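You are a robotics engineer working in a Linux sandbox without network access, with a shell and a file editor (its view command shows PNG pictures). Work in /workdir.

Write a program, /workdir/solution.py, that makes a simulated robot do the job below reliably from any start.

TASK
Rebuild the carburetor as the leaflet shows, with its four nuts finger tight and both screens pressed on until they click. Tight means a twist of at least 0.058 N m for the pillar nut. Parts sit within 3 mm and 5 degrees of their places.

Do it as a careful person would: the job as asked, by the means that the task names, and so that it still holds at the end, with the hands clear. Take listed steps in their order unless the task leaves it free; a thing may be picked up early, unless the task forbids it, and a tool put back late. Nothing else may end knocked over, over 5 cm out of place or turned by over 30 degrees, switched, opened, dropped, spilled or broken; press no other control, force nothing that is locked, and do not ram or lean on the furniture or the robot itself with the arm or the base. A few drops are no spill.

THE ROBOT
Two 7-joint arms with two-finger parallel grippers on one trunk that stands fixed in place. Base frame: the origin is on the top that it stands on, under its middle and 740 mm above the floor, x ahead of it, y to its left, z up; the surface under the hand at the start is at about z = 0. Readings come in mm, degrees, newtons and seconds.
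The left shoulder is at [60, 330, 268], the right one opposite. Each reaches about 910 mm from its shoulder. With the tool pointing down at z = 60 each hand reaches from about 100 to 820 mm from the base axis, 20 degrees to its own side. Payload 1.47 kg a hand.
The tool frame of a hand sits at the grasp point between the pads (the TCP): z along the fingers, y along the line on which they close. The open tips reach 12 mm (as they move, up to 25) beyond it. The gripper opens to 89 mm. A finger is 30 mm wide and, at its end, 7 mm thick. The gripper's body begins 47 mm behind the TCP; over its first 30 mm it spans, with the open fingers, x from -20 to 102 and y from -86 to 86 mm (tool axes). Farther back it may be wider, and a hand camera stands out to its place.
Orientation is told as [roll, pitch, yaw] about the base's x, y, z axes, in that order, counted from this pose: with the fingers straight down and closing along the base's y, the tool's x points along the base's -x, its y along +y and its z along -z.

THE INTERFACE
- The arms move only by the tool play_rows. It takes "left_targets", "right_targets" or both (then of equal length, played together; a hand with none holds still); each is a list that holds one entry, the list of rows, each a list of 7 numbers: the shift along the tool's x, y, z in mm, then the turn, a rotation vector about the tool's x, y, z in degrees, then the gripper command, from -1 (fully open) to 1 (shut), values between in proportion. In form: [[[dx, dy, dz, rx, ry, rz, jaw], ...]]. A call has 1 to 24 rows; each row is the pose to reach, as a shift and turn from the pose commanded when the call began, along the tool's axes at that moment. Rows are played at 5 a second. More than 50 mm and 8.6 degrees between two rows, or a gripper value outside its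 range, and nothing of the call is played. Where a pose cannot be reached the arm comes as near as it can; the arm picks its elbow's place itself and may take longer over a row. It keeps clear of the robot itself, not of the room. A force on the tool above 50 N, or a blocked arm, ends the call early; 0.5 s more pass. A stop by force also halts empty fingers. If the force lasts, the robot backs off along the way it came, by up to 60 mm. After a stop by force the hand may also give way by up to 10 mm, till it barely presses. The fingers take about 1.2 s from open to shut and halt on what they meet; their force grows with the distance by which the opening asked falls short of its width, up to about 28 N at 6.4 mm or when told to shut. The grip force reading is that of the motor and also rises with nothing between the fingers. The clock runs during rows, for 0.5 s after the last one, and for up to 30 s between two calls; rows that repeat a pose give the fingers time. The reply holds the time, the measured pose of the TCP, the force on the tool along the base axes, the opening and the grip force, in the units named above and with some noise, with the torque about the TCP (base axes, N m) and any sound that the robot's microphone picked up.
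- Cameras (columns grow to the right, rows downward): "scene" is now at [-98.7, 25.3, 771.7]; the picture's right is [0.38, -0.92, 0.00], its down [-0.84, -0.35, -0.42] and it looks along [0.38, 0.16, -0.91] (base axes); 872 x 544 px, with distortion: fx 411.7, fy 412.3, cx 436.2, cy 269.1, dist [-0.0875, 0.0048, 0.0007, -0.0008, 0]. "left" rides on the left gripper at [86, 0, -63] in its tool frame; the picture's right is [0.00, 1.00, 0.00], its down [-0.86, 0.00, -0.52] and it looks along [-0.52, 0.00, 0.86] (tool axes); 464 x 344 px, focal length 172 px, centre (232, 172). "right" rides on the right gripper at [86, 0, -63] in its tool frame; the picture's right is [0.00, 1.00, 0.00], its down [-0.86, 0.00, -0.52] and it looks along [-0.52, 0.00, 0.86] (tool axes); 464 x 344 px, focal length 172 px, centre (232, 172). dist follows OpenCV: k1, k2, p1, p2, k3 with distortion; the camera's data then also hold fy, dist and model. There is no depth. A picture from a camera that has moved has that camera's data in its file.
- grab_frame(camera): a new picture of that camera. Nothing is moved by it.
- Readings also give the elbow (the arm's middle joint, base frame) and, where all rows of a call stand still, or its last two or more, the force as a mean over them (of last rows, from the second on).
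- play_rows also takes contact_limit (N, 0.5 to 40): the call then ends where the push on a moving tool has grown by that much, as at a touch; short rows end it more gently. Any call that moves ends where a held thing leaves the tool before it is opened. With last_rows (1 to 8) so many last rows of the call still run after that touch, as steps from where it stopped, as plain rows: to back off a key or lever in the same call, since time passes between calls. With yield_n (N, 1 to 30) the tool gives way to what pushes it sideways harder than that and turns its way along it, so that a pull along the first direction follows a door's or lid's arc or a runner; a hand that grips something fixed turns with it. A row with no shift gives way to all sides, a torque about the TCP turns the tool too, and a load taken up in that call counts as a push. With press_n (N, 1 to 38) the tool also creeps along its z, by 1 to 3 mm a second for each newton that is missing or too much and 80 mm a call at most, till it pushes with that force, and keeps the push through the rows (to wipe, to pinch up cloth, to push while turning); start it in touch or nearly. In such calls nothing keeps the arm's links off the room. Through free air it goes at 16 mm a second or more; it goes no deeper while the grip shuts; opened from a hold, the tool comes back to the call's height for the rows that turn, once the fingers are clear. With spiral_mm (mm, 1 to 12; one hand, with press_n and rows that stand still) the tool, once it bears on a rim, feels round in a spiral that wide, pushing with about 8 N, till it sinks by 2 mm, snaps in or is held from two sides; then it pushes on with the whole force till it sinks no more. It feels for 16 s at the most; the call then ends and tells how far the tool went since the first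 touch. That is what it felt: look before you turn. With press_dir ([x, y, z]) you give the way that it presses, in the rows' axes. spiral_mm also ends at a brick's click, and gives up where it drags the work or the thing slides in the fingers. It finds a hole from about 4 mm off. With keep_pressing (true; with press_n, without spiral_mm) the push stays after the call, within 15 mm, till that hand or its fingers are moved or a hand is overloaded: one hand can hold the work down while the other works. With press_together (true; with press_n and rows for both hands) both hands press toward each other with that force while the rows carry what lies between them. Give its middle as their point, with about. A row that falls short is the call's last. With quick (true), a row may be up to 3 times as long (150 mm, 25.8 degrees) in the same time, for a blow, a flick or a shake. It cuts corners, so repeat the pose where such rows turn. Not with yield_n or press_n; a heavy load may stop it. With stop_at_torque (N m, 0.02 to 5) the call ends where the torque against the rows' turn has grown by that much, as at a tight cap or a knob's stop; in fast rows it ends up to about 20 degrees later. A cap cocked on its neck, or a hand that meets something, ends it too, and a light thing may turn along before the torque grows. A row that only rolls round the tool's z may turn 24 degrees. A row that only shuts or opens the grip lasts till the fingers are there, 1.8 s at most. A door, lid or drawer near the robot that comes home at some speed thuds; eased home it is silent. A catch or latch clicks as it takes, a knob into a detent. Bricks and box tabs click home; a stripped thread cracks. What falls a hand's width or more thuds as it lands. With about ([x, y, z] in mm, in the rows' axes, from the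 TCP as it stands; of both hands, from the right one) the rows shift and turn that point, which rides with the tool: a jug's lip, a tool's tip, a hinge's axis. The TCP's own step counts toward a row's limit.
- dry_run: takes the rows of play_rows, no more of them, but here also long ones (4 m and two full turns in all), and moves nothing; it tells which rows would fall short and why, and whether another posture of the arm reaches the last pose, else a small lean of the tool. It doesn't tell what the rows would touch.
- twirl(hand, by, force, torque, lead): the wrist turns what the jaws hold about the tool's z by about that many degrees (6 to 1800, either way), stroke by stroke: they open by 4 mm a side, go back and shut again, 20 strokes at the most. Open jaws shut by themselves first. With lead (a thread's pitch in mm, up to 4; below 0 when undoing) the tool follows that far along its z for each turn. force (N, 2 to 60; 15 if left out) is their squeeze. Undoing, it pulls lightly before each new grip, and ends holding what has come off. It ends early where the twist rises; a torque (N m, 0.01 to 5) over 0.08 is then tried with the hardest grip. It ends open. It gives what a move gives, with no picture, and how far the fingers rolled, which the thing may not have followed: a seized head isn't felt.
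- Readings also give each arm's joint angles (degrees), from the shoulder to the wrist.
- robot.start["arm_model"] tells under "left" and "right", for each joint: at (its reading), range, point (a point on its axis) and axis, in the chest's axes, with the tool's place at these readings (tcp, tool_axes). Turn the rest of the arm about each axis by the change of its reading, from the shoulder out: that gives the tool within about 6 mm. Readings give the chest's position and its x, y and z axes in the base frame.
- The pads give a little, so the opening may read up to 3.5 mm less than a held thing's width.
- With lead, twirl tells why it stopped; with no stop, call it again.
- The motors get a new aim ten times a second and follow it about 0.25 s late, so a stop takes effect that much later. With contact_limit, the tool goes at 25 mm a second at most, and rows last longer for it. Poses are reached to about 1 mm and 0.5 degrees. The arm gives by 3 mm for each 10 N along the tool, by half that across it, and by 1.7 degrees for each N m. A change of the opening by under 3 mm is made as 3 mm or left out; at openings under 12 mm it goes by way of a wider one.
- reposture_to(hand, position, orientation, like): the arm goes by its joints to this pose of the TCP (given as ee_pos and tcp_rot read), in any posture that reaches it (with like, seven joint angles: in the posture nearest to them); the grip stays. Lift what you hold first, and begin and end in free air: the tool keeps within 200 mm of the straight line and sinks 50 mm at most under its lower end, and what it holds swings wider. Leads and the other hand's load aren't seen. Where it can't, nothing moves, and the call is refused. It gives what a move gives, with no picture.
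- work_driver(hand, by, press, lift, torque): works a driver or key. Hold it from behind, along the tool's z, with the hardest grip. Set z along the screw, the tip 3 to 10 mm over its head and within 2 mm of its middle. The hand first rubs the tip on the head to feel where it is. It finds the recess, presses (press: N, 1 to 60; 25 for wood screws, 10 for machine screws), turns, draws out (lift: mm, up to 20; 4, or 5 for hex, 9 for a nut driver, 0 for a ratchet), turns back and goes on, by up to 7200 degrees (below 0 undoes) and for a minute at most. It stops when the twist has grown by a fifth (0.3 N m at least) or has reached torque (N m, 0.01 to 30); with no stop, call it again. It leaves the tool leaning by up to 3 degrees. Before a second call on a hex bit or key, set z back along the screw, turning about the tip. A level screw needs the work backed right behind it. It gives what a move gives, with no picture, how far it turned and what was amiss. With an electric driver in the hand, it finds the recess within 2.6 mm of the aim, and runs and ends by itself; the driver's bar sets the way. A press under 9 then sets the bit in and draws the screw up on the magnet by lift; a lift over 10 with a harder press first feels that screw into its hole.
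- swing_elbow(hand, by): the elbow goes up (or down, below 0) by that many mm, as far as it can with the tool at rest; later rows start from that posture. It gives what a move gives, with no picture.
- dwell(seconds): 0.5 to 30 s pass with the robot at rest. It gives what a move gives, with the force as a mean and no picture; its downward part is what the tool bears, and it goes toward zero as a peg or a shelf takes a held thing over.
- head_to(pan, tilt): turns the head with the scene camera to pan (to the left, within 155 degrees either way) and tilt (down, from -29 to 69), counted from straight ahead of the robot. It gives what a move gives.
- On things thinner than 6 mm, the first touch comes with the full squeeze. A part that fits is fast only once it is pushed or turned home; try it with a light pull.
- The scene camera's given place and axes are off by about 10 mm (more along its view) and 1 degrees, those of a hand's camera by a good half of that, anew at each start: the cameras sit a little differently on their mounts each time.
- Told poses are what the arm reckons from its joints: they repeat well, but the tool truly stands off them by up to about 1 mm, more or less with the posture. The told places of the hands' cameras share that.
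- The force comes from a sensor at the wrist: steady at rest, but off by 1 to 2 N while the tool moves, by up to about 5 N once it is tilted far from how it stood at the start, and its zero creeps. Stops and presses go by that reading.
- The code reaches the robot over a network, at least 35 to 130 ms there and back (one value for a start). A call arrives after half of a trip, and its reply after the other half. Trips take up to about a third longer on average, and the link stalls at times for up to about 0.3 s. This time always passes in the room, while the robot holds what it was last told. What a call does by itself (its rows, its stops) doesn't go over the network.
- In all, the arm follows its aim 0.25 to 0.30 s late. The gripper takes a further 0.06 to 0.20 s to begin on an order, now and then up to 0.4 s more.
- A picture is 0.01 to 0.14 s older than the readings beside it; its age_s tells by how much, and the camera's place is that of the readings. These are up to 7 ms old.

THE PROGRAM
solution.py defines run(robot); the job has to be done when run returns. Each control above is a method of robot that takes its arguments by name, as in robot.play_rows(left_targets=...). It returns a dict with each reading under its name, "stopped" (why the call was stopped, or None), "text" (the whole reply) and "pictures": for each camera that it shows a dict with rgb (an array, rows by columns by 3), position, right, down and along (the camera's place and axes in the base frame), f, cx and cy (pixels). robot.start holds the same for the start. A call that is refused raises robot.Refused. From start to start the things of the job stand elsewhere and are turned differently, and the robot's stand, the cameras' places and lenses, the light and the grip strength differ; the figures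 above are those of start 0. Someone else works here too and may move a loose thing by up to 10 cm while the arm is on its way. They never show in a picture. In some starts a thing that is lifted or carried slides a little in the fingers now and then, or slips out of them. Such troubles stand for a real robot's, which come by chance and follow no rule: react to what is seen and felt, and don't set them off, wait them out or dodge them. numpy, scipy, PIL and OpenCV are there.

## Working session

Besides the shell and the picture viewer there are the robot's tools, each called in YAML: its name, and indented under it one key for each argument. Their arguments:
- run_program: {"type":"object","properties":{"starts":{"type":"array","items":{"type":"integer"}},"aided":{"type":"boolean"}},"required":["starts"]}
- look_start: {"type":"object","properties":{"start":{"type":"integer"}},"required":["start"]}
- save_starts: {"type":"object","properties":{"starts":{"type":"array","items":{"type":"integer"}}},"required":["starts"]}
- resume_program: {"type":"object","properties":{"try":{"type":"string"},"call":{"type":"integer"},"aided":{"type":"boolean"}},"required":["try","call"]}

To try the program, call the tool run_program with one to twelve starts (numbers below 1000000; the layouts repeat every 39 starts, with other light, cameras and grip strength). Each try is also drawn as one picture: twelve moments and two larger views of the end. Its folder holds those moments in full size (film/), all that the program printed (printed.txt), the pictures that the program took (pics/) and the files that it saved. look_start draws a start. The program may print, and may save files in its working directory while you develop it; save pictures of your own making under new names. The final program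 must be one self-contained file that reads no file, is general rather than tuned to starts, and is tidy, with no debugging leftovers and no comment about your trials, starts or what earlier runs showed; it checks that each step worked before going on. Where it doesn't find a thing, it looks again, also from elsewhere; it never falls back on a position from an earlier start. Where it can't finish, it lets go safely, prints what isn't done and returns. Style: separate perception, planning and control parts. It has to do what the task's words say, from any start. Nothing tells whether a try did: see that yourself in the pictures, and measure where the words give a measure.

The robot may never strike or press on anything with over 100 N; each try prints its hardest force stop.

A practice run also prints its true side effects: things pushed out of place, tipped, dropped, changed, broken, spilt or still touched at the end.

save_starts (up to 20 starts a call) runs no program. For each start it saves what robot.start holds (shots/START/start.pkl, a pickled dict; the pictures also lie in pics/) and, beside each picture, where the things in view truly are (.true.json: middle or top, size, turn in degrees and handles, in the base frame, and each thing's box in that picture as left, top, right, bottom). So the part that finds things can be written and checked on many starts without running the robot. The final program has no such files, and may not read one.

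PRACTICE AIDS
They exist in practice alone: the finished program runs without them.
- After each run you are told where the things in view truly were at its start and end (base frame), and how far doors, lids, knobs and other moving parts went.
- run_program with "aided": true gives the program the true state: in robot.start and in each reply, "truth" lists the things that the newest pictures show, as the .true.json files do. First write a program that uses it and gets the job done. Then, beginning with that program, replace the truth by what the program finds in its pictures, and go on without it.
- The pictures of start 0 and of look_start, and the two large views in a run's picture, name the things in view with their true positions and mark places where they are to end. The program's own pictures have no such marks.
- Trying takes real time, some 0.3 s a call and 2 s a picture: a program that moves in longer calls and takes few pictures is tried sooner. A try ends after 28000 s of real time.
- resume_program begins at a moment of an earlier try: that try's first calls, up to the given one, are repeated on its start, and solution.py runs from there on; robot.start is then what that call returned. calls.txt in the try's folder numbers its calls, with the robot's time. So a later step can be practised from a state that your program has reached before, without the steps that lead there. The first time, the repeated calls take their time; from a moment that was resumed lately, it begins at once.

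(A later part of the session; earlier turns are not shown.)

```bash
cd /workdir/dev; cat p2_hand.py p3_view.py
```

```text
# The hand: its camera's nominal place, and how far the fingertips reach beyond the TCP.
CAMERA_MOUNT = pose_of((86, 0, -63), np.array([[0, 1, 0], [-0.8567, 0, -0.5158], [-0.5158, 0, 0.8567]]).T)
HAND_DOWN = turn(y=180)
FULL_GAP = 88.8


def tip_reach(gap):
    return float(np.interp(gap, (0, 22, 44, 56, 67, 78, FULL_GAP), (24.6, 25.2, 24.1, 22.4, 19.7, 16.3, 12.0)))


def finger_boxes(gap):
    """The fingers and their links in the tool frame."""
    tip, inner = tip_reach(gap), gap / 2
    return [box for side in (1, -1) for box in (
        Box((-15.5, side * (inner - 0.3), tip - 11), (15.5, side * (inner + 8), tip + 0.5)),
        Box((-15.5, side * (inner - 0.3), tip - 44), (15.5, side * (inner + 14), tip - 9)),
        Box((-17, side * (inner + 2), -75), (17, side * (inner + 24), tip - 40)))]


@lru_cache(maxsize=32)
def hand_skin(gap):
    """Points all over the hand and its camera in the tool frame, closest at the fingertips."""
    housing = [Box((-26, -54, -90), (28, 54, -45)), Box((-41, -54, -150), (41, 54, -90)),
               Box((-56, -20, -115), (-26, 20, -78)), Box((62, -20, -94), (106, 20, -46)),
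               Box((30, -12, -125), (82, 12, -86))]
    pitches = [4, 7, 12] * 2 + [13] * len(housing)
    y, z = np.interp(gap, (8, 44, FULL_GAP), (59, 74, 89)), np.interp(gap, (8, 44, FULL_GAP), (-43, -52, -66))
    knuckle = [(gap / 2 + 15, tip_reach(gap) - 36), (y - 8, z + 11), (y, z + 4), (y, z - 10), (54, -90)]
    links = [line((x, side * a[0], a[1]), (x, side * b[0], b[1]), pitch=6)[:, :3]
             for a, b in zip(knuckle, knuckle[1:]) for x in (-16, -5, 5, 16) for side in (1, -1)]
    return np.vstack(links + [box.skin(pitch) for box, pitch in zip(finger_boxes(gap) + housing, pitches)])


def hand_at(x, y, z, yaw):
    """The tool pointing down, with its camera on the side of that heading."""
    return shift(x, y, z) @ turn(z=yaw + 180) @ HAND_DOWN


# ======================================================================================
# Perception
# ======================================================================================

class View:
    """One picture with the pose of its camera, and of the hand that carries it."""

    def __init__(self, picture, camera, tool=None, gap=0.0):
        self.camera, self.tool, self.gap = camera, tool, gap
        self.focal = np.array([picture["f"], picture.get("fy", picture["f"])])
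        self.centre = np.array([picture["cx"], picture["cy"]]) - 0.5
        self.lens = np.array([[self.focal[0], 0, self.centre[0]], [0, self.focal[1], self.centre[1]], [0, 0, 1]])
        rgb = np.ascontiguousarray(picture["rgb"])
        if "dist" in picture:
            rgb = cv2.undistort(rgb, self.lens, np.asarray(picture["dist"], float))
        self.size = np.array(rgb.shape[1::-1])
        self.tone = cv2.GaussianBlur(np.log(rgb.astype(np.float32) + TONE_FLOOR), (0, 0), 0.6)
        self.grain = edge_field(self.tone)
        self.screens = []
        if tool is not None:
            self.screens = [(inverse(tool), box) for box in finger_boxes(gap)]

    @cached_property
    def softened(self):
        """The same view without its finest detail, such as the coils of a spring."""
        view = copy(self)
        view.tone = cv2.GaussianBlur(self.tone, (0, 0), 1.1)
        view.grain = edge_field(view.tone)
        return view

    def pixels(self, in_camera):
        return in_camera[..., :2] / np.maximum(in_camera[..., 2:], 1.0) * self.focal + self.centre

    def project(self, points):
        return self.pixels(carry(inverse(self.camera), points))

    def shows(self, points, border=4):
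        """Which points lie in the picture with nothing known in front of them."""
        uv = self.project(points)
        good = ((uv > border) & (uv < self.size - 1 - border)).all(-1)
        for to_box, box in self.screens:
            good &= ~box.blocks(carry(to_box, self.camera[:3, 3]), carry(to_box, points))
        return good

    def detail(self, points):
        """The pixels a square mm with which level ground at some points shows; 0 where it is hidden or far aside."""
        local, height = carry(inverse(self.camera), points), self.camera[2, 3] - points[..., 2]
        steep = height > 0.55 * np.linalg.norm(local, axis=-1)
        return self.shows(points, 8) * steep * self.focal[0] ** 2 * height / np.maximum(local[..., 2], 10) ** 3

    def outline(self, shape, pose):
        """The visible edge samples of a shape, with their pixels and the normals there."""
        edges = shape.seen_from(carry(inverse(pose), self.camera[:3, 3]))
        edges = edges[self.shows(carry(pose, edges[:, :3]))]
        uv = self.project(carry(pose, edges[:, :3]))
        along = unit(self.project(carry(pose, edges[:, :3] + 0.1 * edges[:, 3:6])) - uv)
        return edges, uv, along[:, ::-1] * [-1, 1]

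    def match(self, shape, pose, reach):
        """For each visible edge sample, the picture's best edge within reach pixels across it."""
        edges, uv, normal = self.outline(shape, pose)
        if not len(edges):
            return np.zeros((0, 3)), np.zeros((0, 2)), np.zeros((0, 2)), np.zeros(0)
        offsets = np.arange(-reach - 0.5, reach + 0.51, 0.25)
        across = uv[:, None] + normal[:, None] * offsets[:, None]
        beside = normal[:, None, ::-1] * [1, -1]
        tone = (self.softened if shape.fuzzy else self).tone
        profile = sum(sample(tone, across + k * beside, cv2.INTER_CUBIC) for k in (-0.8, 0, 0.8)) / 3
        step, offsets = profile[:, 4:] - profile[:, :-4], offsets[2:-2]
        strength = np.sqrt((step ** 2).mean(-1))
        strength[step.mean(-1) * edges[:, 6:] < 0] = 0
        peak = np.zeros_like(strength, bool)
        peak[:, 1:-1] = (strength[:, 1:-1] >= strength[:, :-2]) & (strength[:, 1:-1] > strength[:, 2:])
        best = (peak * strength * np.exp(-(offsets / reach) ** 2)).argmax(1)
        rows = np.flatnonzero(peak[np.arange(len(best)), best])
        left, middle, right = (strength[rows, best[rows] + k] for k in (-1, 0, 1))
        offset = offsets[best[rows]] + 0.125 * (left - right) / (left - 2 * middle + right)
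        weight = middle ** 2 / (middle ** 2 + (2 * FAINT_EDGE) ** 2)
        return edges[rows, :3], uv[rows] + normal[rows] * offset[:, None], normal[rows], weight


TONE_FLOOR = 30.0
FAINT_EDGE = 0.025


def sample(image, uv, how=cv2.INTER_LINEAR):
    """The image's values at a two-dimensional table of pixels."""
    return cv2.remap(image, uv.astype(np.float32), None, how, borderMode=cv2.BORDER_REPLICATE)


def edge_field(tone, faint=FAINT_EDGE):
    """Each pixel's edge direction as a doubled angle, of length near 1 on a clear edge."""
    gx, gy = (cv2.Sobel(tone, cv2.CV_32F, *order, scale=1 / 8) for order in ((1, 0), (0, 1)))
    xx, yy, xy = (gx * gx).mean(-1), (gy * gy).mean(-1), (gx * gy).mean(-1)
    return np.dstack([xx - yy, 2 * xy]) / (xx + yy + faint ** 2)[..., None]


def doubled(normal):
    return np.stack([normal[..., 0] ** 2 - normal[..., 1] ** 2, 2 * normal[..., 0] * normal[..., 1]], -1)


def support(views, shape, pose, shifts=np.zeros((1, 3))):
    """How well the pictures' edges bear out a shape, up to 1, for each of some shifts of its pose."""
    total, count = np.zeros(len(shifts)), 0
    for view in views:
        edges, _, normal = view.outline(shape, pose)
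        if len(edges):
            uv = view.project(carry(pose, edges[:, :3]) + shifts[:, None])
            total += (sample((view.softened if shape.fuzzy else view).grain, uv) * doubled(normal)).sum((1, 2))
            count += len(edges)
    return total / max(count, 0.25 * len(shape.edges) * len(views), 1)


def align(views, shape, placed, spread, reaches, found=None):
    """Fits unknowns with the given spreads to the edges; placed(x, view) gives the poses of camera and shape.

    found may tell for each view where the shape shows in it to begin with.
    """
    spread = np.asarray(spread, float)
    x, free = np.zeros(len(spread)), np.flatnonzero(spread)

    def misses(x):
        parts = []
        for view, (points, uv, normal, _) in zip(views, matches):
            camera, pose = placed(x, view)
            parts.append(((view.pixels(carry(inverse(camera) @ pose, points)) - uv) * normal).sum(1))
        return np.concatenate(parts)

    for reach in reaches:
        found = found or [view.camera @ inverse(placed(x, view)[0]) @ placed(x, view)[1] for view in views]
        matches, found = [view.match(shape, pose, reach) for view, pose in zip(views, found)], None
        weight, miss = np.concatenate([m[3] for m in matches]), misses(x)
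        slope = np.stack([(misses(x + 0.01 * np.eye(len(x))[k]) - miss) / 0.01 for k in free], 1)
        step = np.zeros(len(free))
        for _ in range(6 * bool(len(miss))):
            scale = max(0.45, reach / 4, np.median(np.abs(miss + slope @ step)))
            w = weight / (scale ** 2 + (miss + slope @ step) ** 2) / 4
            normal_matrix = slope.T @ (slope * w[:, None]) + np.diag(spread[free] ** -2.0)
            step = -np.linalg.solve(normal_matrix, slope.T @ (w * miss) + x[free] / spread[free] ** 2)
        x[free] += step
    return x


def refine(views, shape, pose, spread, reaches=(3, 2, 1.5, 1.5)):
    """The pose near the given one that fits the pictures best."""
    return nudged(pose, align(views, shape, lambda x, view: (view.camera, nudged(pose, x)), spread, reaches))


def search(views, shape, pose, reach, pitch=1.0, yaws=(0,)):
    """The best supported pose within a level reach of the given one, and its support."""
    steps = np.arange(-round(reach / pitch), round(reach / pitch) + 1) * pitch
    shifts = np.stack(np.meshgrid(steps, steps, [0.0]), -1).reshape(-1, 3)
    pivot = shift(*carry(pose, shape.bounds.middle))
    turned = [pivot @ turn(z=yaw) @ inverse(pivot) @ pose for yaw in yaws]
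    scores = np.array([support(views, shape, trial, shifts) for trial in turned])
    i, j = np.unravel_index(scores.argmax(), scores.shape)
    return shift(*shifts[j]) @ turned[i], scores[i, j]


class Chart:
    """A grid on a level plane, onto which pictures are laid."""

    def __init__(self, low, high, pitch, size=None):
        self.low, self.pitch = np.array(low, float), pitch
        self.size = size or tuple(5 * int(n / 5 + 1) for n in (np.array(high) - self.low) / pitch)

    def points(self, z=0.0):
        x, y = np.meshgrid(*(self.low[k] + self.pitch * np.arange(self.size[k]) for k in (0, 1)))
        return np.stack([x, y, np.full_like(x, z)], -1)

    def lay(self, view, image, z):
        """An image of that view as it falls on the plane at height z."""
        plane = np.array([[self.pitch, 0, self.low[0]], [0, self.pitch, self.low[1]], [0, 0, z], [0, 0, 1]])
        return cv2.warpPerspective(image, view.lens @ (inverse(view.camera) @ plane)[:3], self.size,
                                   flags=cv2.INTER_LINEAR | cv2.WARP_INVERSE_MAP, borderMode=cv2.BORDER_REPLICATE)

    def response(self, grain, edges, yaw=0.0):
        """The support of level edges, turned by yaw, for their origin at each grid point."""
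        spin = turn(z=yaw)
        cells = np.round(carry(spin, edges[:, :3])[:, :2] / self.pitch).astype(int)
        half = np.abs(cells).max()
        kernel = np.zeros((2 * half + 1, 2 * half + 1, 2), np.float32)
        np.add.at(kernel, (cells[:, 1] + half, cells[:, 0] + half), -doubled(carry(spin, edges[:, 3:6])) / len(edges))
        return sum(cv2.filter2D(grain[..., k], -1, kernel[..., k], borderType=cv2.BORDER_CONSTANT) for k in (0, 1))

    def peaks(self, score, count, spacing):
        """The highest separate maxima, as level places with their cells."""
        score, found = score.copy(), []
        for _ in range(count):
            row, column = np.unravel_index(score.argmax(), score.shape)
            found.append((self.low + self.pitch * np.array([column, row]), (row, column)))
            cv2.circle(score, (int(column), int(row)), round(spacing / self.pitch), -9.0, -1)
        return found


def spot_body(view):
    """The body's most likely pose in one picture, and its support."""
    chart = Chart((50, -500), (750, 900), 2.0)
    grain = edge_field(cv2.GaussianBlur(chart.lay(view, view.tone, DECK), (0, 0), 0.8), 0.04)
    grain *= view.shows(chart.points(DECK))[..., None]
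    yaws = np.arange(-45, 46, 3)
    scores = np.array([chart.response(grain, BODY.edges, yaw) for yaw in yaws])
    (at, cell), = chart.peaks(scores.max(0), 1, 20)
    pose = shift(*at, DECK) @ turn(z=yaws[scores[:, cell[0], cell[1]].argmax()])
    pose = refine([view], BODY, pose, (8, 8, 10, 0, 0, 3), (5, 4, 3, 2, 1.5))
    seen = len(view.outline(BODY, pose)[0]) / len(BODY.edges)
    return pose, support([view], BODY, pose)[0] * min(1.0, seen / 0.7)


def calibrate(views, body):
    """The place of a hand's camera in the tool frame, the body's pose, and how well the two fit the views."""
    def placed(x, view):
        return view.tool @ mount(x), nudged(body, [x[6], x[7], 0, 0, 0, x[8]])

    def mount(x):
        return shift(*x[:3]) @ CAMERA_MOUNT @ turn(*x[3:6])

    found = []
    for view in views:
        starts = [search([view], BODY, raised(body, up), 27, 1.5, (-2, 0, 2)) for up in (-10, 0, 10)]
        found.append(refine([view], BODY, max(starts, key=lambda start: start[1])[0], (4, 4, 8, 1, 1, 2), (4, 3, 2)))
    x = align(views, BODY, placed, (8, 8, 8, 1, 1, 1, 15, 15, 3), (2, 3, 2, 1.5, 1.5), found)
    for view in views:
        view.camera = view.tool @ mount(x)
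    body = placed(x, views[0])[1]
    return mount(x), body, support(views, BODY, body)[0]


def best_views(views, point, count=5):
    detail = np.array([view.detail(np.array([point], float))[0] for view in views])
    return [views[k] for k in np.argsort(-detail)[:count] if detail[k] > 0.2 * detail.max()]


class Overlay:
    """Many views laid over each other on a level plane: what lies at its height adds up, the rest is blurred."""

    def __init__(self, views, chart):
        self.chart, self.patches = chart, []
        self.weight, coarse = np.full(chart.size[::-1], 0.05, np.float32), chart.points(22)[2::5, 2::5]
        for view in views:
            detail = cv2.erode(np.minimum(view.detail(coarse), 1).astype(np.float32), np.ones((3, 3)))
            x, y, width, height = cv2.boundingRect((detail > 0.12).astype(np.uint8))
            if width:
                patch = Chart(chart.low + 5 * chart.pitch * np.array([x, y]), None, chart.pitch, (5 * width, 5 * height))
                weight = np.kron(detail[y:y + height, x:x + width], np.ones((5, 5), np.float32))
                cells = np.s_[5 * y:5 * (y + height), 5 * x:5 * (x + width)]
                self.patches.append((view, patch, cells, weight))
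                self.weight[cells] += weight

    def mean(self, z, measure=lambda grain: grain):
        total = np.zeros((*self.weight.shape, 2), np.float32)
        for view, patch, cells, weight in self.patches:
            total[cells] += measure(edge_field(patch.lay(view, view.tone, z))) * weight[..., None]
        return total / self.weight[..., None]

    def outlines(self, edges, level, yaws, allowed, count):
        """The level poses at which some edges at that height show best."""
        grain = self.mean(level)
        score, turned = np.full(allowed.shape, -1, np.float32), np.zeros(allowed.shape)
        for yaw in yaws:
            response = np.where(allowed, self.chart.response(grain, edges, yaw), -1)
            score, turned = np.maximum(score, response), np.where(response > score, yaw, turned)
        return [shift(*at) @ turn(z=turned[cell]) for at, cell in self.chart.peaks(score, count, 20) if allowed[cell]]

    def standing(self, kind, allowed, count):
        """The poses at which a kind of thing most likely stands."""
        edges = kind.shape.edges[(np.abs(kind.shape.edges[:, 2] - kind.level) < 2) & (kind.shape.edges[:, 5] == 0)]
        reach = np.linalg.norm(edges[:, :2], axis=1).max()
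        yaws = np.arange(0, kind.period, 220 / reach) if kind.period and kind.shape.radius > 30 else (0,)
        return self.outlines(edges, kind.level, yaws, allowed, count)

    def lying(self, shape, rest, allowed, count):
        """The poses at which a shape most likely lies in that resting pose."""
        edges = shape.seen_from(carry(inverse(rest), 500 * UP))
        points, tangents = carry(rest, edges[:, :3]), edges[:, 3:6] @ rest[:3, :3].T
        edges = np.c_[points, unit(tangents * [1, 1, 0])][np.abs(tangents[:, 2]) < 0.6]
        crossed = np.c_[edges[:, :3], np.cross(UP, edges[:, 3:])]
        step = np.r_[shape.lengthwise(rest), 0, 0, 0]
        edges = np.vstack([edges, crossed[::2] + step, crossed[1::2] - step])
        return [pose @ rest for pose in self.outlines(edges, np.median(edges[:, 2]), range(0, 360, 10), allowed, count)]

    def clutter(self, allowed, count, z=22.0):
        """The places, with a measure, where edges run in all directions as they do round a small thing."""
        def crossing(grain):
            size = 4.5 / self.chart.pitch
            strength = cv2.GaussianBlur(np.linalg.norm(grain, axis=-1), (0, 0), size)
            spare = strength - np.linalg.norm(cv2.GaussianBlur(grain, (0, 0), size), axis=-1)
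            return np.sqrt(np.maximum(spare, 0))[..., None]

        score = self.mean(z, crossing)[..., 0] ** 2
        score *= allowed & (score >= cv2.dilate(score, np.ones((5, 5))))
        return [(at, score[cell]) for at, cell in self.chart.peaks(score, count, 14) if score[cell] > 0]


def colour(views, points):
    """The median brightness, warmth (red over blue) and redness (red over green) at some points."""
    tones = np.vstack([sample(view.tone, view.project(points)[None])[0] - view.white for view in views])
    return np.median(np.c_[tones.mean(1), tones[:, 0] - tones[:, 2], tones[:, 0] - tones[:, 1]], axis=0)


def examine(views, shape, pose, reach, yaws):
    """The pose near the given one at which a shape fits the views best, and its support."""
    if reach > 4:
        pose, _ = search(views, shape, pose, reach, 1.5, yaws[::2])
    pose, _ = search(views, shape, pose, 2, 1.0, yaws)
    pose = refine(views, shape, pose, (2, 2, 0.7, 0, 0, 4 * (len(yaws) > 1)), (2, 1.5))
    return pose, support(views, shape, pose)[0]


def trial_yaws(kind):
    """The turns worth trying on a thing's proposed pose."""
    if kind in (COVER, JET_BLOCK, NUT_BLOCK, FLOAT):
        return range(-6, 7, 2)
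    return range(0, kind.period or 1, 4 if kind is TRUMPET else 10)


def has_its_colour(views, kind, pose):
    return kind.colours is None or kind.colours.distance(colour(views, carry(pose, kind.shape.core))) <= 0


def covered(things, points, margin):
    """Which level places lie in or near some things."""
    hit = np.zeros(points.shape[:-1], bool)
    for thing in things:
        near = np.linalg.norm(points[..., :2] - thing.pose[:2, 3], axis=-1) < thing.shape.span + margin
        probes = points[near] * [1, 1, 0] + [0, 0, 5 if thing.upright else thing.middle[2]]
        hit[near] |= (thing.distance(probes) < margin) | (np.linalg.norm(probes - thing.pose[:3, 3], axis=-1) < 18 * (
            thing.kind in LARGE_KINDS))
    return hit


def in_rack(views, known):
    """The emulsion tubes, beside the known ones, that the views show in the holes of their block."""
    fits = []
    for hole in (thing.pose @ shift(*at, RACK_FLOOR) for thing in known if thing.kind is JET_BLOCK for at in RACK_HOLES):
        close = best_views(views, carry(hole, (0, 0, 30)), 6)
        if close and all(apart(hole, thing.pose) > 8 for thing in known):
            fits.append((*examine(close, EMULSION.shape, hole, 2, (0,))[::-1], EMULSION))
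    return choose(fits, 0.2, 14)


def take_stock(views, low, high, is_bench):
    """The things that the views clearly show to stand on the bench between two corners."""
    found, overlay = [], Overlay(views, Chart(low, high, 2.0))
    points = overlay.chart.points()
    free = is_bench(points)
    for kind in LARGE_KINDS:
        fits = []
        for pose in overlay.standing(kind, free, kind.count + 2):
            close = best_views(views, carry(pose, (0, 0, kind.level)), 6)
            if close:
                fits.append((*examine(close, kind.shape, pose, 5, trial_yaws(kind))[::-1], kind))
        chosen = choose(fits, 0.55 if kind in PARTS else 0.45, 30)
        free &= ~covered(chosen, points, 8)
        found += chosen

    found += in_rack(views, found)
    kinds = [kind for kind in SMALL_KINDS if sum(thing.kind is kind for thing in found) < kind.count]
    overlay = Overlay(views, Chart(low, high, 1.25))
    points = overlay.chart.points()
    free = is_bench(points) & ~covered(found, points, 4)
    spots = [pose[:2, 3] for kind in kinds[::-1] for pose in overlay.standing(kind, free, kind.count + 2)]
    spots += [at for at, _ in overlay.clutter(free, 4 + sum(kind.count for kind in kinds))]
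    fits, tried = [], []
    for at in spots:
        close = best_views(views, (*at, 25), 6)
        if close and all(np.linalg.norm(at - other) > 3 for other in tried):
            tried.append(at)
            for kind in kinds:
                pose, score = examine(close, kind.shape, shift(*at), 6, trial_yaws(kind))
                if has_its_colour(close, kind, pose):
                    fits.append((score, pose, kind))
    return found + choose(fits, 0.4, 14)


def choose(fits, least, spacing):
    """The best supported fits that lie apart, as things, and of each kind no more than there are."""
    chosen, taken = [], []
    for score, pose, kind in sorted(fits, key=lambda fit: -fit[0]):
        if score > least and all(apart(pose, other) > spacing for other in taken):
            taken.append(pose)
            if sum(thing.kind is kind for thing in chosen) < kind.count:
                chosen.append(Thing(kind.shape, pose, kind))
    return chosen


def own_support(views, shape, pose):
    """A shape's support, less what it owes to lines that run on past both its ends."""
    here, *beyond = support(views, shape, pose, np.outer((0, 1, -1), shape.lengthwise(pose)))
    return here - max(0.0, min(beyond))


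def has_room(shape, pose, known):
    """Whether a shape can be at a pose without lying inside some known things."""
    core = carry(pose, shape.core)
    return all((thing.distance(core) < -2).mean() < 0.05 for thing in known)


def suspects(views, low, high, is_bench, kind, known):
    """Places between two corners where a part of a kind may stand or lie, best first."""
    overlay = Overlay(views, Chart(low, high, 1.25 if kind in SMALL_KINDS else 2.0))
    points = overlay.chart.points()
    free = is_bench(points) & ~covered(known, points, 2)
    trials = [(kind.shape, pose, trial_yaws(kind)) for pose in overlay.standing(kind, free, 5)]
    for fall in kind.falls:
        shape = kind.shape.fallen
        trials += [(shape, pose, range(-12, 13, 4)) for pose in overlay.lying(shape, shape.resting(*fall), free, 8)]
    fits = []
    for shape, pose, yaws in trials:
        close = best_views(views, carry(pose, shape.bounds.middle), 6)
        if close:
            pose, _ = examine(close, shape, pose, 5, yaws)
            if has_its_colour(close, kind, pose) and has_room(shape, pose, known):
                fits.append((own_support(close, shape, pose), carry(pose, shape.bounds.middle)[:2]))
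    places = []
    for score, at in sorted(fits, key=lambda fit: -fit[0]):
        if score > 0.2 and all(np.linalg.norm(at - other) > 12 for _, other in places):
            places.append((score, at))
    note("  suspects", kind.name, [(round(score, 2), at.round()) for score, at in places[:5]])
    return places


@dataclass
class Sighting:
    """What a close look at a level place showed."""
    at: np.ndarray
    score: float
    part: Thing

    @property
    def likely(self):
        return self.score > 0.3 and (self.score > 0.36 or self.part.kind in (JET, SPRING))

    @property
    def sure(self):
        """A nut takes more support, since any pair of straight edges looks like one that lies."""
        return self.score > 0.42 and (self.score > 0.52 or self.part.kind is not NUT)


def recognise(views, kind, at, known, is_bench):
    """The support of a part of a kind whose middle is near a level place, and the part as it most likely rests."""
    fits = []
    for fall in (None, *kind.falls):
        shape = kind.shape.fallen if fall else kind.shape
        rest = shape.resting(*fall) if fall else shift(*-shape.bounds.middle[:2])
        yaws = range(0, 360 if fall else kind.period or 1, 6)
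        pose, _ = search(views, shape, shift(*at) @ rest, 7.5, 1.5, yaws)
        pivot = shift(*carry(pose, shape.bounds.middle))
        for flip in (0, 180) if fall else (0,):
            turned = pivot @ turn(z=flip) @ inverse(pivot) @ pose
            fitted, _ = examine(views, shape, turned, 5, range(-6, 7, 2) if len(yaws) > 1 else (0,))
            part = Thing(shape, fitted, kind)
            if is_bench(part.middle) and has_its_colour(views, kind, fitted) and has_room(shape, fitted, known):
                fits.append((own_support(views, shape, fitted), part))
    note("  recognise", kind.name, at, len(views), [(round(s, 2), round(lean(t.pose))) for s, t in fits])
    return max(fits, key=lambda fit: fit[0], default=(0.0, None))


def shows_seated(view, kind, pose):
    """Whether a view from close above shows a part in its seat. The spring lies too deep to be seen."""
    top = carry(pose, [(x, y, kind.level) for x in (-2, 0, 2) for y in (-2, 0, 2)])
    if kind is CHOKE:
        far_wall = top[4] + kind.shape.radius * unit((top[4] - view.camera[:3, 3]) * [1, 1, 0])
        above, below = (colour([view], far_wall + np.outer(depths, UP))[0] for depths in ((4, 7, 10), (-3, -6, -9)))
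        return below < above - 0.22
    if kind in (EMULSION, JET):
        return colour([view], top)[0] > -0.95
    if kind is PLUNGER:
        return colour([view], top)[1] > 0.25
    fitted = refine([view], kind.shape, pose, (1, 1, 1.5, 0, 0, 2 * (kind.period > 60)))
    score = support([view], kind.shape, fitted)[0]
    note("  seated", fitted[:3, 3] - pose[:3, 3], wrap(heading(fitted) - heading(pose)), score)
    return kind in (SPRING, NUT) or score > {BOOSTER: 0.48, COVER: 0.5}.get(kind, 0.3)


def find_leaflet(views, body):
    """The pose of the leaflet that leans behind the body. Its paper gives back more blue than the wood round it."""
    foot, edges = body @ shift(240, 0, 5 - DECK), LEAFLET.edges
    close = {view for y in (-260, -130, 130, 260) for view in best_views(views, carry(foot, (0, y, 0)), 4)}
    shifts, inward = Chart((-36, -120), (30, 120), 3).points().reshape(-1, 3), 3 * np.cross((1, 0, 0), edges[:, 3:6])
    poses = [foot @ turn(z=yaw) @ LEAFLET_LEAN for yaw in np.arange(-6, 6.1, 1)]
    contrast = np.zeros((len(poses), len(shifts)))
    for pose, total in zip(poses, contrast):
        for view in close:
            inner, outer = (view.project(carry(pose, edges[:, :3] + way) + shifts[:, None]) for way in (inward, -inward))
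            step = sample(view.tone, inner)[..., 2] - sample(view.tone, outer)[..., 2]
            total += (np.clip(step, -0.3, 0.3) * ((inner > 0) & (inner < view.size)).all(-1)).sum(1)
    i, j = np.unravel_index(contrast.argmax(), contrast.shape)
    return refine(list(close), LEAFLET, shift(*shifts[j]) @ poses[i], (2, 2, 1, 0, 1, 1))


def locate(view, part, reach=6):
    """The pose near its known one at which a close view shows a part, or None."""
    leeway = 28 if part.kind is BOOSTER else 6 * bool(part.kind.period or not part.upright)
    yaws = range(-leeway, leeway + 1, 2)
    pose, _ = search([view], part.shape, part.pose, reach, 1.0, yaws)
    pose = refine([view], part.shape, pose, (2, 2, 0, 0, 0, 4 * (len(yaws) > 1)), (2, 1.5))
    pose = raised(pose, max(-pose[2, 3], 0) * part.upright)
    score = support([view], part.shape, pose)[0]
    note(" seen", pose[:3, 3] - part.pose[:3, 3], wrap(heading(pose) - heading(part.pose)), score)
    return pose if score > (0.22 if part.kind in SMALL_KINDS or not part.upright else 0.4) else None


def locate_in_hand(view, shape, held, turns):
    """The pose in the tool frame at which a view shows a held part, which may have slid down."""
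    def fit(start):
        def placed(x, view):
            return view.camera, view.tool @ shift(*x[:3]) @ start @ turn(z=x[3])

        pose = placed(align([view], shape, placed, (1, 0.6, 0.3, 2 * turns), (2, 1.5)), view)[1]
        return support([view], shape, pose)[0], inverse(view.tool) @ pose

    drops = -np.outer(np.arange(0, 10.1, 0.5), UP)
    drop = drops[support([view], shape, view.tool @ held, drops).argmax()]
    (score, pose), (slid_score, slid) = fit(held), fit(inverse(view.tool) @ shift(*drop) @ view.tool @ held)
    note("  in hand", score, drop[2], slid_score)
    return slid if slid_score > score + 0.17 else pose


def deck_white(views, body):
    """The tone of the body's bare top face, against which a camera's colours are told."""
    return np.median(np.vstack([sample(view.tone, view.project(carry(body, BARE_DECK))[None])[0] for view in views]), 0)
```

```bash
cd /workdir/dev; sed -n 1,340p p4_plan.py
```

```text
# ======================================================================================
# Planning
# ======================================================================================

def about_z(a):
    c, s, o = np.cos(a), np.sin(a), np.zeros_like(a)
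    return np.stack([c, -s, o, s, c, o, o, o, o + 1], -1).reshape(*np.shape(a), 3, 3)


def about_y(a):
    c, s, o = np.cos(a), np.sin(a), np.zeros_like(a)
    return np.stack([c, o, s, o, o + 1, o, -s, o, c], -1).reshape(*np.shape(a), 3, 3)


def strain(margin, ample, least):
    """A cost that is 0 where a margin is ample, 1 where it is least and endless below that."""
    return np.where(margin < least, np.inf, (np.maximum(ample - margin, 0) / (ample - least)) ** 2)


class Chain:
    """The kinematics of a seven-joint arm whose joint axes are upright and level by turns."""

    def __init__(self, model, chest):
        points, axes = np.array(model["point"], float), unit(np.array(model["axis"], float))
        tool = pose_of(model["tcp"], np.array(model["tool_axes"]).T)
        for k in reversed(range(7)):
            undo = shift(*points[k]) @ turn(*(-model["at"][k] * axes[k])) @ shift(*-points[k])
            points[k:], axes[k:], tool = carry(undo, points[k:]), axes[k:] @ undo[:3, :3].T, undo @ tool
        self.limits, self.signs = np.array(model["range"], float), np.sign(axes.sum(1))
        self.shoulder, self.tool_axes = points[0] + chest, tool[:3, :3]
        self.upper, self.fore, self.hand = points[3] - points[0], points[4] - points[3], tool[:3, 3] - points[4]

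    def bones(self, postures):
        """The elbow, the forearm's knee, the wrist and the flange for each posture."""
        q = np.radians(postures * self.signs).T
        upper = about_z(q[0]) @ about_y(q[1]) @ about_z(q[2])
        fore = upper @ about_y(q[3])
        hand = fore @ about_z(q[4]) @ about_y(q[5])
        elbow = self.shoulder + upper @ self.upper
        wrist = elbow + fore @ self.fore
        return elbow, elbow + fore @ (self.fore * [1, 0, 0.3]), wrist, wrist + hand @ (self.hand * [1, 0, 0.2])

    def postures(self, pose):
        """Joint angles that bring the tool to a pose, for many angles of the last joint."""
        last = np.radians(np.arange(-171.0, 172, 3))
        hand = pose[:3, :3] @ self.tool_axes.T @ about_z(-last)
        to_wrist = pose[:3, 3] - hand @ self.hand - self.shoulder
        upper, fore = np.linalg.norm(self.upper), np.linalg.norm(self.fore)
        found = []
        with np.errstate(invalid="ignore", divide="ignore"):
            bend = np.arccos(((to_wrist ** 2).sum(1) - upper ** 2 - fore ** 2) / (2 * upper * fore))
            bend += np.arctan2(*self.upper[::2]) - np.arctan2(*self.fore[::2])
            way, way_in_fore = unit(to_wrist), unit(self.upper @ about_y(bend) + self.fore)
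            hinge = hand[:, :, 1]
            along = (way * hinge).sum(1, keepdims=True)
            first = unit(way - along * hinge)
            cosine = way_in_fore[:, 2:] / np.sqrt(1 - along ** 2)
            for side in (1, -1):
                z = cosine * first + side * np.sqrt(1 - cosine ** 2) * np.cross(hinge, first)
                y = unit(np.cross(z, way)) * np.sign(way_in_fore[:, :1])
                forearm = np.stack([np.cross(y, z), y, z], -1)
                u, w = forearm @ about_y(-bend), np.swapaxes(forearm, 1, 2) @ hand
                s = np.where(u[:, 2, 0] < 0, 1, -1)
                found.append(np.c_[np.arctan2(s * u[:, 1, 2], s * u[:, 0, 2]), s * np.arccos(u[:, 2, 2]),
                                   np.arctan2(s * u[:, 2, 1], -s * u[:, 2, 0]), bend,
                                   np.arctan2(-w[:, 0, 1], w[:, 1, 1]), np.arctan2(-w[:, 2, 0], w[:, 2, 2]), last])
        found = np.degrees(np.vstack(found)) * self.signs
        return found[((found > self.limits[:, 0]) & (found < self.limits[:, 1])).all(1)]

    def awkwardness(self, postures):
        """A cost for joints near their limits, an outstretched arm and an elbow that hangs sideways."""
        elbow, _, wrist, _ = self.bones(postures)
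        margins = np.minimum(postures - self.limits[:, 0], self.limits[:, 1] - postures)
        cost = 2 * strain(margins, np.array([20, 15, 15, 13, 15, 15, 30]), 3.5).sum(1)
        cost += 3 * strain(postures[:, 3], 55, 28) + 3 * strain(-np.abs(postures[:, 4]), -50, -100)
        normal = unit(np.cross(elbow - self.shoulder, wrist - self.shoulder))
        sag = np.degrees(np.arcsin(np.abs(normal[:, 2])))
        return np.where(elbow[:, 2] < self.shoulder[2] + 20, np.inf, cost + 4 * strain(-sag, 0, -45))

    def bearing(self, pose):
        return np.degrees(np.arctan2(*(pose[:2, 3] - self.shoulder[:2])[::-1]))

    def radius(self, pose):
        return np.linalg.norm(pose[:2, 3] - self.shoulder[:2])

    def place(self, radius, bearing, z):
        return np.r_[self.shoulder[:2] + carry(turn(z=bearing), (radius, 0, 0))[:2], z]


WORK_REACH = np.array([300, 410])


class Room:
    """Where things are, and what the arms must keep clear of."""

    def __init__(self, chains, body):
        pole = [Drum(52, 0, 60), Box((-60, -27, 0), (30, 27, 340)), Box((-160, -35, 300), (10, 35, 850))]
        column = [Drum(64, 0, 15), Drum(54, 0, 200), Drum(62, 200, 330)]
        self.pole = Thing(Shape(pole), np.eye(4))
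        self.columns = {chain: Thing(Shape(column), shift(*chain.shoulder[:2])) for chain in chains}
        self.idle_arms = {chain: Thing(Shape([Drum(136, 197, 620)]), shift(*chain.shoulder[:2])) for chain in chains}
        # The robot keeps its hands farther from itself than a touch would need.
        round_pole = [Drum(60, 0, 68), Box((-68, -35, 0), (38, 35, 340)), Box((-168, -43, 292), (18, 43, 850))]
        round_column = Shape([Drum(73, 0, 60, top_radius=77), Drum(75, 60, 190), Drum(83, 190, 350)])
        self.shunned = [Thing(Shape(round_pole), np.eye(4)), *(Thing(round_column, c.pose) for c in self.columns.values())]
        self.body = Thing(BODY_BLOCK, body)
        wall = Box((385, -2000, 0), (500, 2000, 1000))
        next_station = [Box((-90, -1400, 0), (400, -545, 190)), Box((-95, -545, 0), (160, -475, 75)),
                        Box((-95, -475, 0), (160, -422, 40)), Box((160, -545, 0), (215, -442, 190))]
        self.bench = Thing(Shape([wall, *next_station]), raised(body, -DECK))
        self.leaflet = Thing(Shape([Box((0, -300, 0), (60, 300, 320))]), body @ shift(215, 0, -DECK) @ LEAFLET_LEAN)
        self.things = []

    def count(self, kind):
        return sum(thing.kind is kind for thing in self.things)

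    def work_area(self):
        """The middle of the place where the parts are laid out."""
        return self.body.pose[:2, 3] + (30, 15)

    def screens(self):
        """Boxes that hide what lies behind them, each with the way into its frame."""
        corners = [(-50, -72), (90, -72), (90, 72), (-50, 72), (-50, -72)]
        body = [Box((*a, -14), (*b, 0)) for a, b in zip(corners, corners[1:])]
        body += [Box((-50, -72, -16), (90, 72, -14)), Box((-30, -72, -DECK), (80, 72, -16))]
        return [*((inverse(self.body.pose), box) for box in body), (np.eye(4), Box((-40, -25, 0), (28, 25, 330))),
                *((inverse(column.pose), Box((-45, -45, 0), (45, 45, 300))) for column in self.columns.values())]

    def is_bench(self, points):
        """Which level places a loose part may lie on."""
        places = points * [1, 1, 0] + [0, 0, 10]
        local, behind = carry(inverse(self.body.pose), places), carry(LEAFLET_LEAN @ inverse(self.leaflet.pose), places)
        free = (local[..., 1] > -405) & (local[..., 0] < 360) & (points[..., 0] > 15)
        free &= (np.abs(local[..., 0] - 15) > 66) | (np.abs(local[..., 1]) > 86)
        free &= (behind[..., 0] < 0) | (np.abs(behind[..., 1]) > 208)
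        for thing in [self.pole, *self.columns.values()]:
            free &= thing.distance(places) > 11
        return free

    def bench_cells(self, middle, reach):
        """Places spread over the bench within a reach, or two, of a middle, at the height of a small part."""
        cells = Chart(middle - reach, middle + reach, 25).points(25).reshape(-1, 3)
        return cells[self.is_bench(cells) & (np.abs(cells[:, :2] - middle) <= reach).all(1)]

    def other_arms(self, chain):
        return [idle for other, idle in self.idle_arms.items() if other is not chain]

    def nearness(self, poses, skin, things, ample, least):
        """For each pose of something with that skin, a cost for coming near the bench or some things."""
        points = carry(poses, skin)
        cost = np.where(points[..., 2].min(1) < max(least, 0.6), np.inf, 0.0)
        for thing in things:
            near = (thing.distance(poses[:, :3, 3]) < 165 + ample) & (cost < np.inf)
            if near.any():
                local = carry(inverse(thing.pose), points[near])
                near_points = np.linalg.norm(local, axis=-1) < thing.shape.span + ample
                room = np.full(near_points.shape, np.inf)
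                for solid in thing.shape.solids:
                    room[near_points] = solid.distance(local[near_points])
                    cost[near] += 3 * strain(room.min(1), ample, least)
        return cost

    def hand_cost(self, chain, poses, skin, ample=14.0, least=0.3, leave_out=()):
        things = [*self.shunned, *self.other_arms(chain), self.body, self.bench, self.leaflet, *self.things]
        return self.nearness(poses, skin, [thing for thing in things if thing not in leave_out], ample, least)

    def part_cost(self, poses, skin, leave_out):
        things = [self.pole, *self.columns.values(), self.body, self.bench, self.leaflet, *self.things]
        return self.nearness(poses, skin, [thing for thing in things if thing not in leave_out], 6, -1)

    def cramped(self, chain, poses, skin):
        """Which poses leave the hand too little room for moving fast."""
        return self.hand_cost(chain, np.asarray(poses), skin, 15, 14) == np.inf

    def arm_cost(self, chain, postures, pose):
        """For each posture, a cost for what the arm's links come near, its own shoulder included."""
        bones = np.array(chain.bones(postures))
        points = np.concatenate([bones[:-1] + share * np.diff(bones, axis=0) for share in (0.25, 0.5, 0.75, 1)])
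        others = [self.pole, *self.other_arms(chain), *(column for other, column in self.columns.items() if other is not chain)]
        room = np.min([thing.distance(points) for thing in [*others, self.body, self.bench, self.leaflet]], axis=(0, 1))
        room = np.minimum(room, points[..., 2].min(0) - 25)
        housing = chain.shoulder + about_z(np.radians(postures[:, 0] * chain.signs[0])) @ [0, 78 * chain.signs[0], 0]
        balls = [(bones[2], 50), (bones[3], 42), (carry(pose, (0, 0, -110)), 55), (carry(pose, (80, 0, -80)), 30)]
        own = [self.columns[chain].distance(middle) - radius for middle, radius in balls[:2]]
        own += [np.linalg.norm(middle - housing, axis=1) - 52 - radius for middle, radius in balls]
        return 3 * strain(room, 110, 55) + 3 * strain(np.min(own, axis=0), 35, 2)

    def best_posture(self, chain, pose):
        """The best posture for a pose and its cost, which is endless if there is none."""
        postures = chain.postures(pose)
        cost = chain.awkwardness(postures)
        postures, cost = postures[cost < np.inf], cost[cost < np.inf]
        if not len(postures):
            return None, np.inf
        cost += self.arm_cost(chain, postures, pose)
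        return postures[cost.argmin()], cost.min()


def effort(a, b, pitch, angle):
    """How many steps of that length or angle lead from one pose to another."""
    return max(np.linalg.norm(b[:3, 3] - a[:3, 3]) / pitch, np.linalg.norm(rotation_vector(b @ inverse(a))) / angle)


TALLEST_PART = 52.0


def plan_way(room, chain, start, posture, goal, goal_posture, skin, low=False):
    """Poses that swing round the arm's foot to a goal and rise where something is in the way.

    The hand turns the way that its last joint allows. A low way stays near the bench for as long as it can.
    """
    sweep = wrap(chain.bearing(goal) - chain.bearing(start))
    swing = sweep - chain.signs[6] * ((0 if goal_posture is None else goal_posture[6]) - posture[6])
    swing += wrap(heading(goal) - heading(start) - swing)
    unswung, radii, heights = turn(z=-swing) @ goal, (chain.radius(start), chain.radius(goal)), (start[2, 3], goal[2, 3])
    best = np.inf, None

    def height(share):
        from_top = share if heights[0] > heights[1] else 1 - share
        return min(heights) + (not low) * np.ptp(heights) * (1 - from_top ** 2)

    for detour, bulge in enumerate((0, 70, -70, 140, -140)):
        if best[0] <= 2 + detour:
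            break
        length = np.hypot(abs(radii[1] - radii[0]) + 2 * abs(bulge), np.radians(sweep) * max(radii))
        shares = np.linspace(0, 1, 2 + int(max(length / 22, abs(swing) / 15, effort(start, unswung, np.inf, 12))))
        way = np.array([pose_of(
            chain.place(np.interp(s, (0, 1), radii) + bulge * np.sin(np.pi * s), chain.bearing(start) + s * sweep, height(s)),
            (turn(z=s * swing) @ between(start, unswung, s))[:3, :3]) for s in shares])
        way[:, 2, 3] += np.maximum(TALLEST_PART + 6 - carry(way, skin)[..., 2].min(1), 0)
        blocked = np.arange(len(way))
        while len(blocked) and way[:, 2, 3].max() < 400:
            blocked = blocked[room.cramped(chain, way[blocked], skin)]
            way[blocked, 2, 3] += 18
        ticks = np.arange(len(way))
        way[:, 2, 3] = (way[:, 2, 3] - 35 * np.maximum(np.abs(ticks - ticks[:, None]) - 1, 0)).max(1)
        cost = max(min(room.best_posture(chain, pose)[1], 30) for pose in way[::2])
        cost += 50 * len(blocked) + detour + max(way[:, 2, 3].max() - max(*heights, 220), 0) / 40
        best = min(best, (cost, way), key=lambda pair: pair[0])
    return [*best[1], goal]


def thinned(way, count):
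    return [way[k] for k in np.unique(np.linspace(0, len(way) - 1, count).round().astype(int))]


LOOKING_GAP = 30.0


def viewpoint(room, chain, pose):
    """The posture in which the hand can look from a pose, or None."""
    posture, cost = room.best_posture(chain, pose)
    return posture if cost < 2 and room.hand_cost(chain, pose[None], hand_skin(LOOKING_GAP), 40, 16)[0] < np.inf else None


def plan_calibration(room, chain):
    """Poses, with their postures, that show the body to a hand's camera from well apart."""
    middle, stops = room.body.pose @ shift(20), []
    for swing, along, aside, height in ((-120, -30, 0, 72), (-60, -10, 50, 95), (0, -40, -50, 80),
                                        (60, 10, -20, 110), (120, -35, 45, 75)):
        pose = hand_at(*middle[:2, 3], DECK + height, chain.bearing(middle) + swing) @ shift(along, aside)
        for outward in (0, 20, -20, 40, -40):
            moved = nudged(pose, np.r_[outward * unit(middle[:2, 3] - chain.shoulder[:2]), 0, 0, 0, 0])
            posture = viewpoint(room, chain, moved)
            if posture is not None:
                stops.append((moved, posture))
                break
    return stops


def plan_survey(room, chains, view, cells, need, height=185.0, most=28):
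    """For each arm, poses and postures that together show the cells with the needed pixels a square mm."""
    if not len(cells):
        return {chain: [] for chain in chains}
    low, high = cells.min(0) - 60, cells.max(0) + 61
    places = [(x, y) for x in np.arange(max(low[0], 140), max(high[0], 141), 60) for y in np.arange(low[1], high[1], 60)]
    poses = [hand_at(x, y, height, yaw) for x, y in places for yaw in range(0, 360, 45)]
    walls = [room.body, room.pole, *room.columns.values()]
    gains = np.zeros((len(poses), len(cells)), np.float32)
    for pose, gain in zip(poses, gains):
        camera = pose @ CAMERA_MOUNT
        points, way = carry(inverse(camera), cells), unit(camera[:3, 3] - cells)
        uv = view.pixels(points)
        seen = np.flatnonzero(((uv > 25) & (uv < view.size - 25)).all(1) & (way[:, 2] > 0.66))
        rays = (cells[seen] + way[seen] * np.array([15, 40, 70, 100, 130, 170])[:, None, None]).reshape(-1, 3)
        seen = seen[np.min([wall.distance(rays) for wall in walls], axis=0).reshape(6, -1).min(0) > 3]
        gain[seen] = np.minimum(view.focal[0] ** 2 * (camera[2, 3] - cells[seen, 2]) / points[seen, 2] ** 3, need / 2.2)
    need, tours, worth = np.full(len(cells), need, np.float32), {chain: [] for chain in chains}, None
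    while sum(map(len, tours.values())) < most:
        if worth is None:
            worth = np.minimum(gains, need).sum(1)
        k = worth.argmax()
        if worth[k] < max(0.3, 0.004 * len(cells)):
            break
        for chain in sorted(chains, key=lambda c: np.linalg.norm(poses[k][:2, 3] - c.shoulder[:2])):
            posture = viewpoint(room, chain, poses[k])
            if posture is not None and abs(posture[6]) < 140:
                tours[chain].append((poses[k], posture))
                need, worth = np.maximum(need - gains[k], 0), None
                break
        gains[k] = 0
        if worth is not None:
            worth[k] = 0
    return tours


def in_short_order(stops, pose, posture):
    """The stops in an order that wastes little travel."""
    def length(order):
        way = [(pose, posture), *order]
        return sum(max(apart(a, b) / ROW_SHIFT, abs(p[6] - q[6]) / ROW_TURN) for (a, p), (b, q) in zip(way, way[1:]))

    while True:
        turned = [stops[:i] + stops[i:j][::-1] + stops[j:] for j in range(len(stops) + 1) for i in range(j - 1)]
        best = min(turned, key=length, default=stops)
        if length(best) > length(stops) - 0.1:
            return stops
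        stops = best


@dataclass(frozen=True)
class Hold:
    """How a kind of part is held. Heights count from its foot."""
    width: float          # between the pads
    zone: tuple           # the heights between which the pads can bear on it
    tips: float           # the height of the fingertips when it is held from above
    yaws: tuple = tuple(range(0, 360, 15))
    floor: float = 0.0    # the fingertips must stay above this
    along: float = 0.0
    squeeze: float = 99.0
    narrowest: float = 0.0  # the least width, where it depends on how the part lies
    spare: float = 13.0   # how much wider the fingers open to get round it

    @property
    def open_gap(self):
        return self.width + self.spare

    def fits(self, gap):
        return (self.narrowest or self.width) - 5.5 < gap < self.width + 2.5
```

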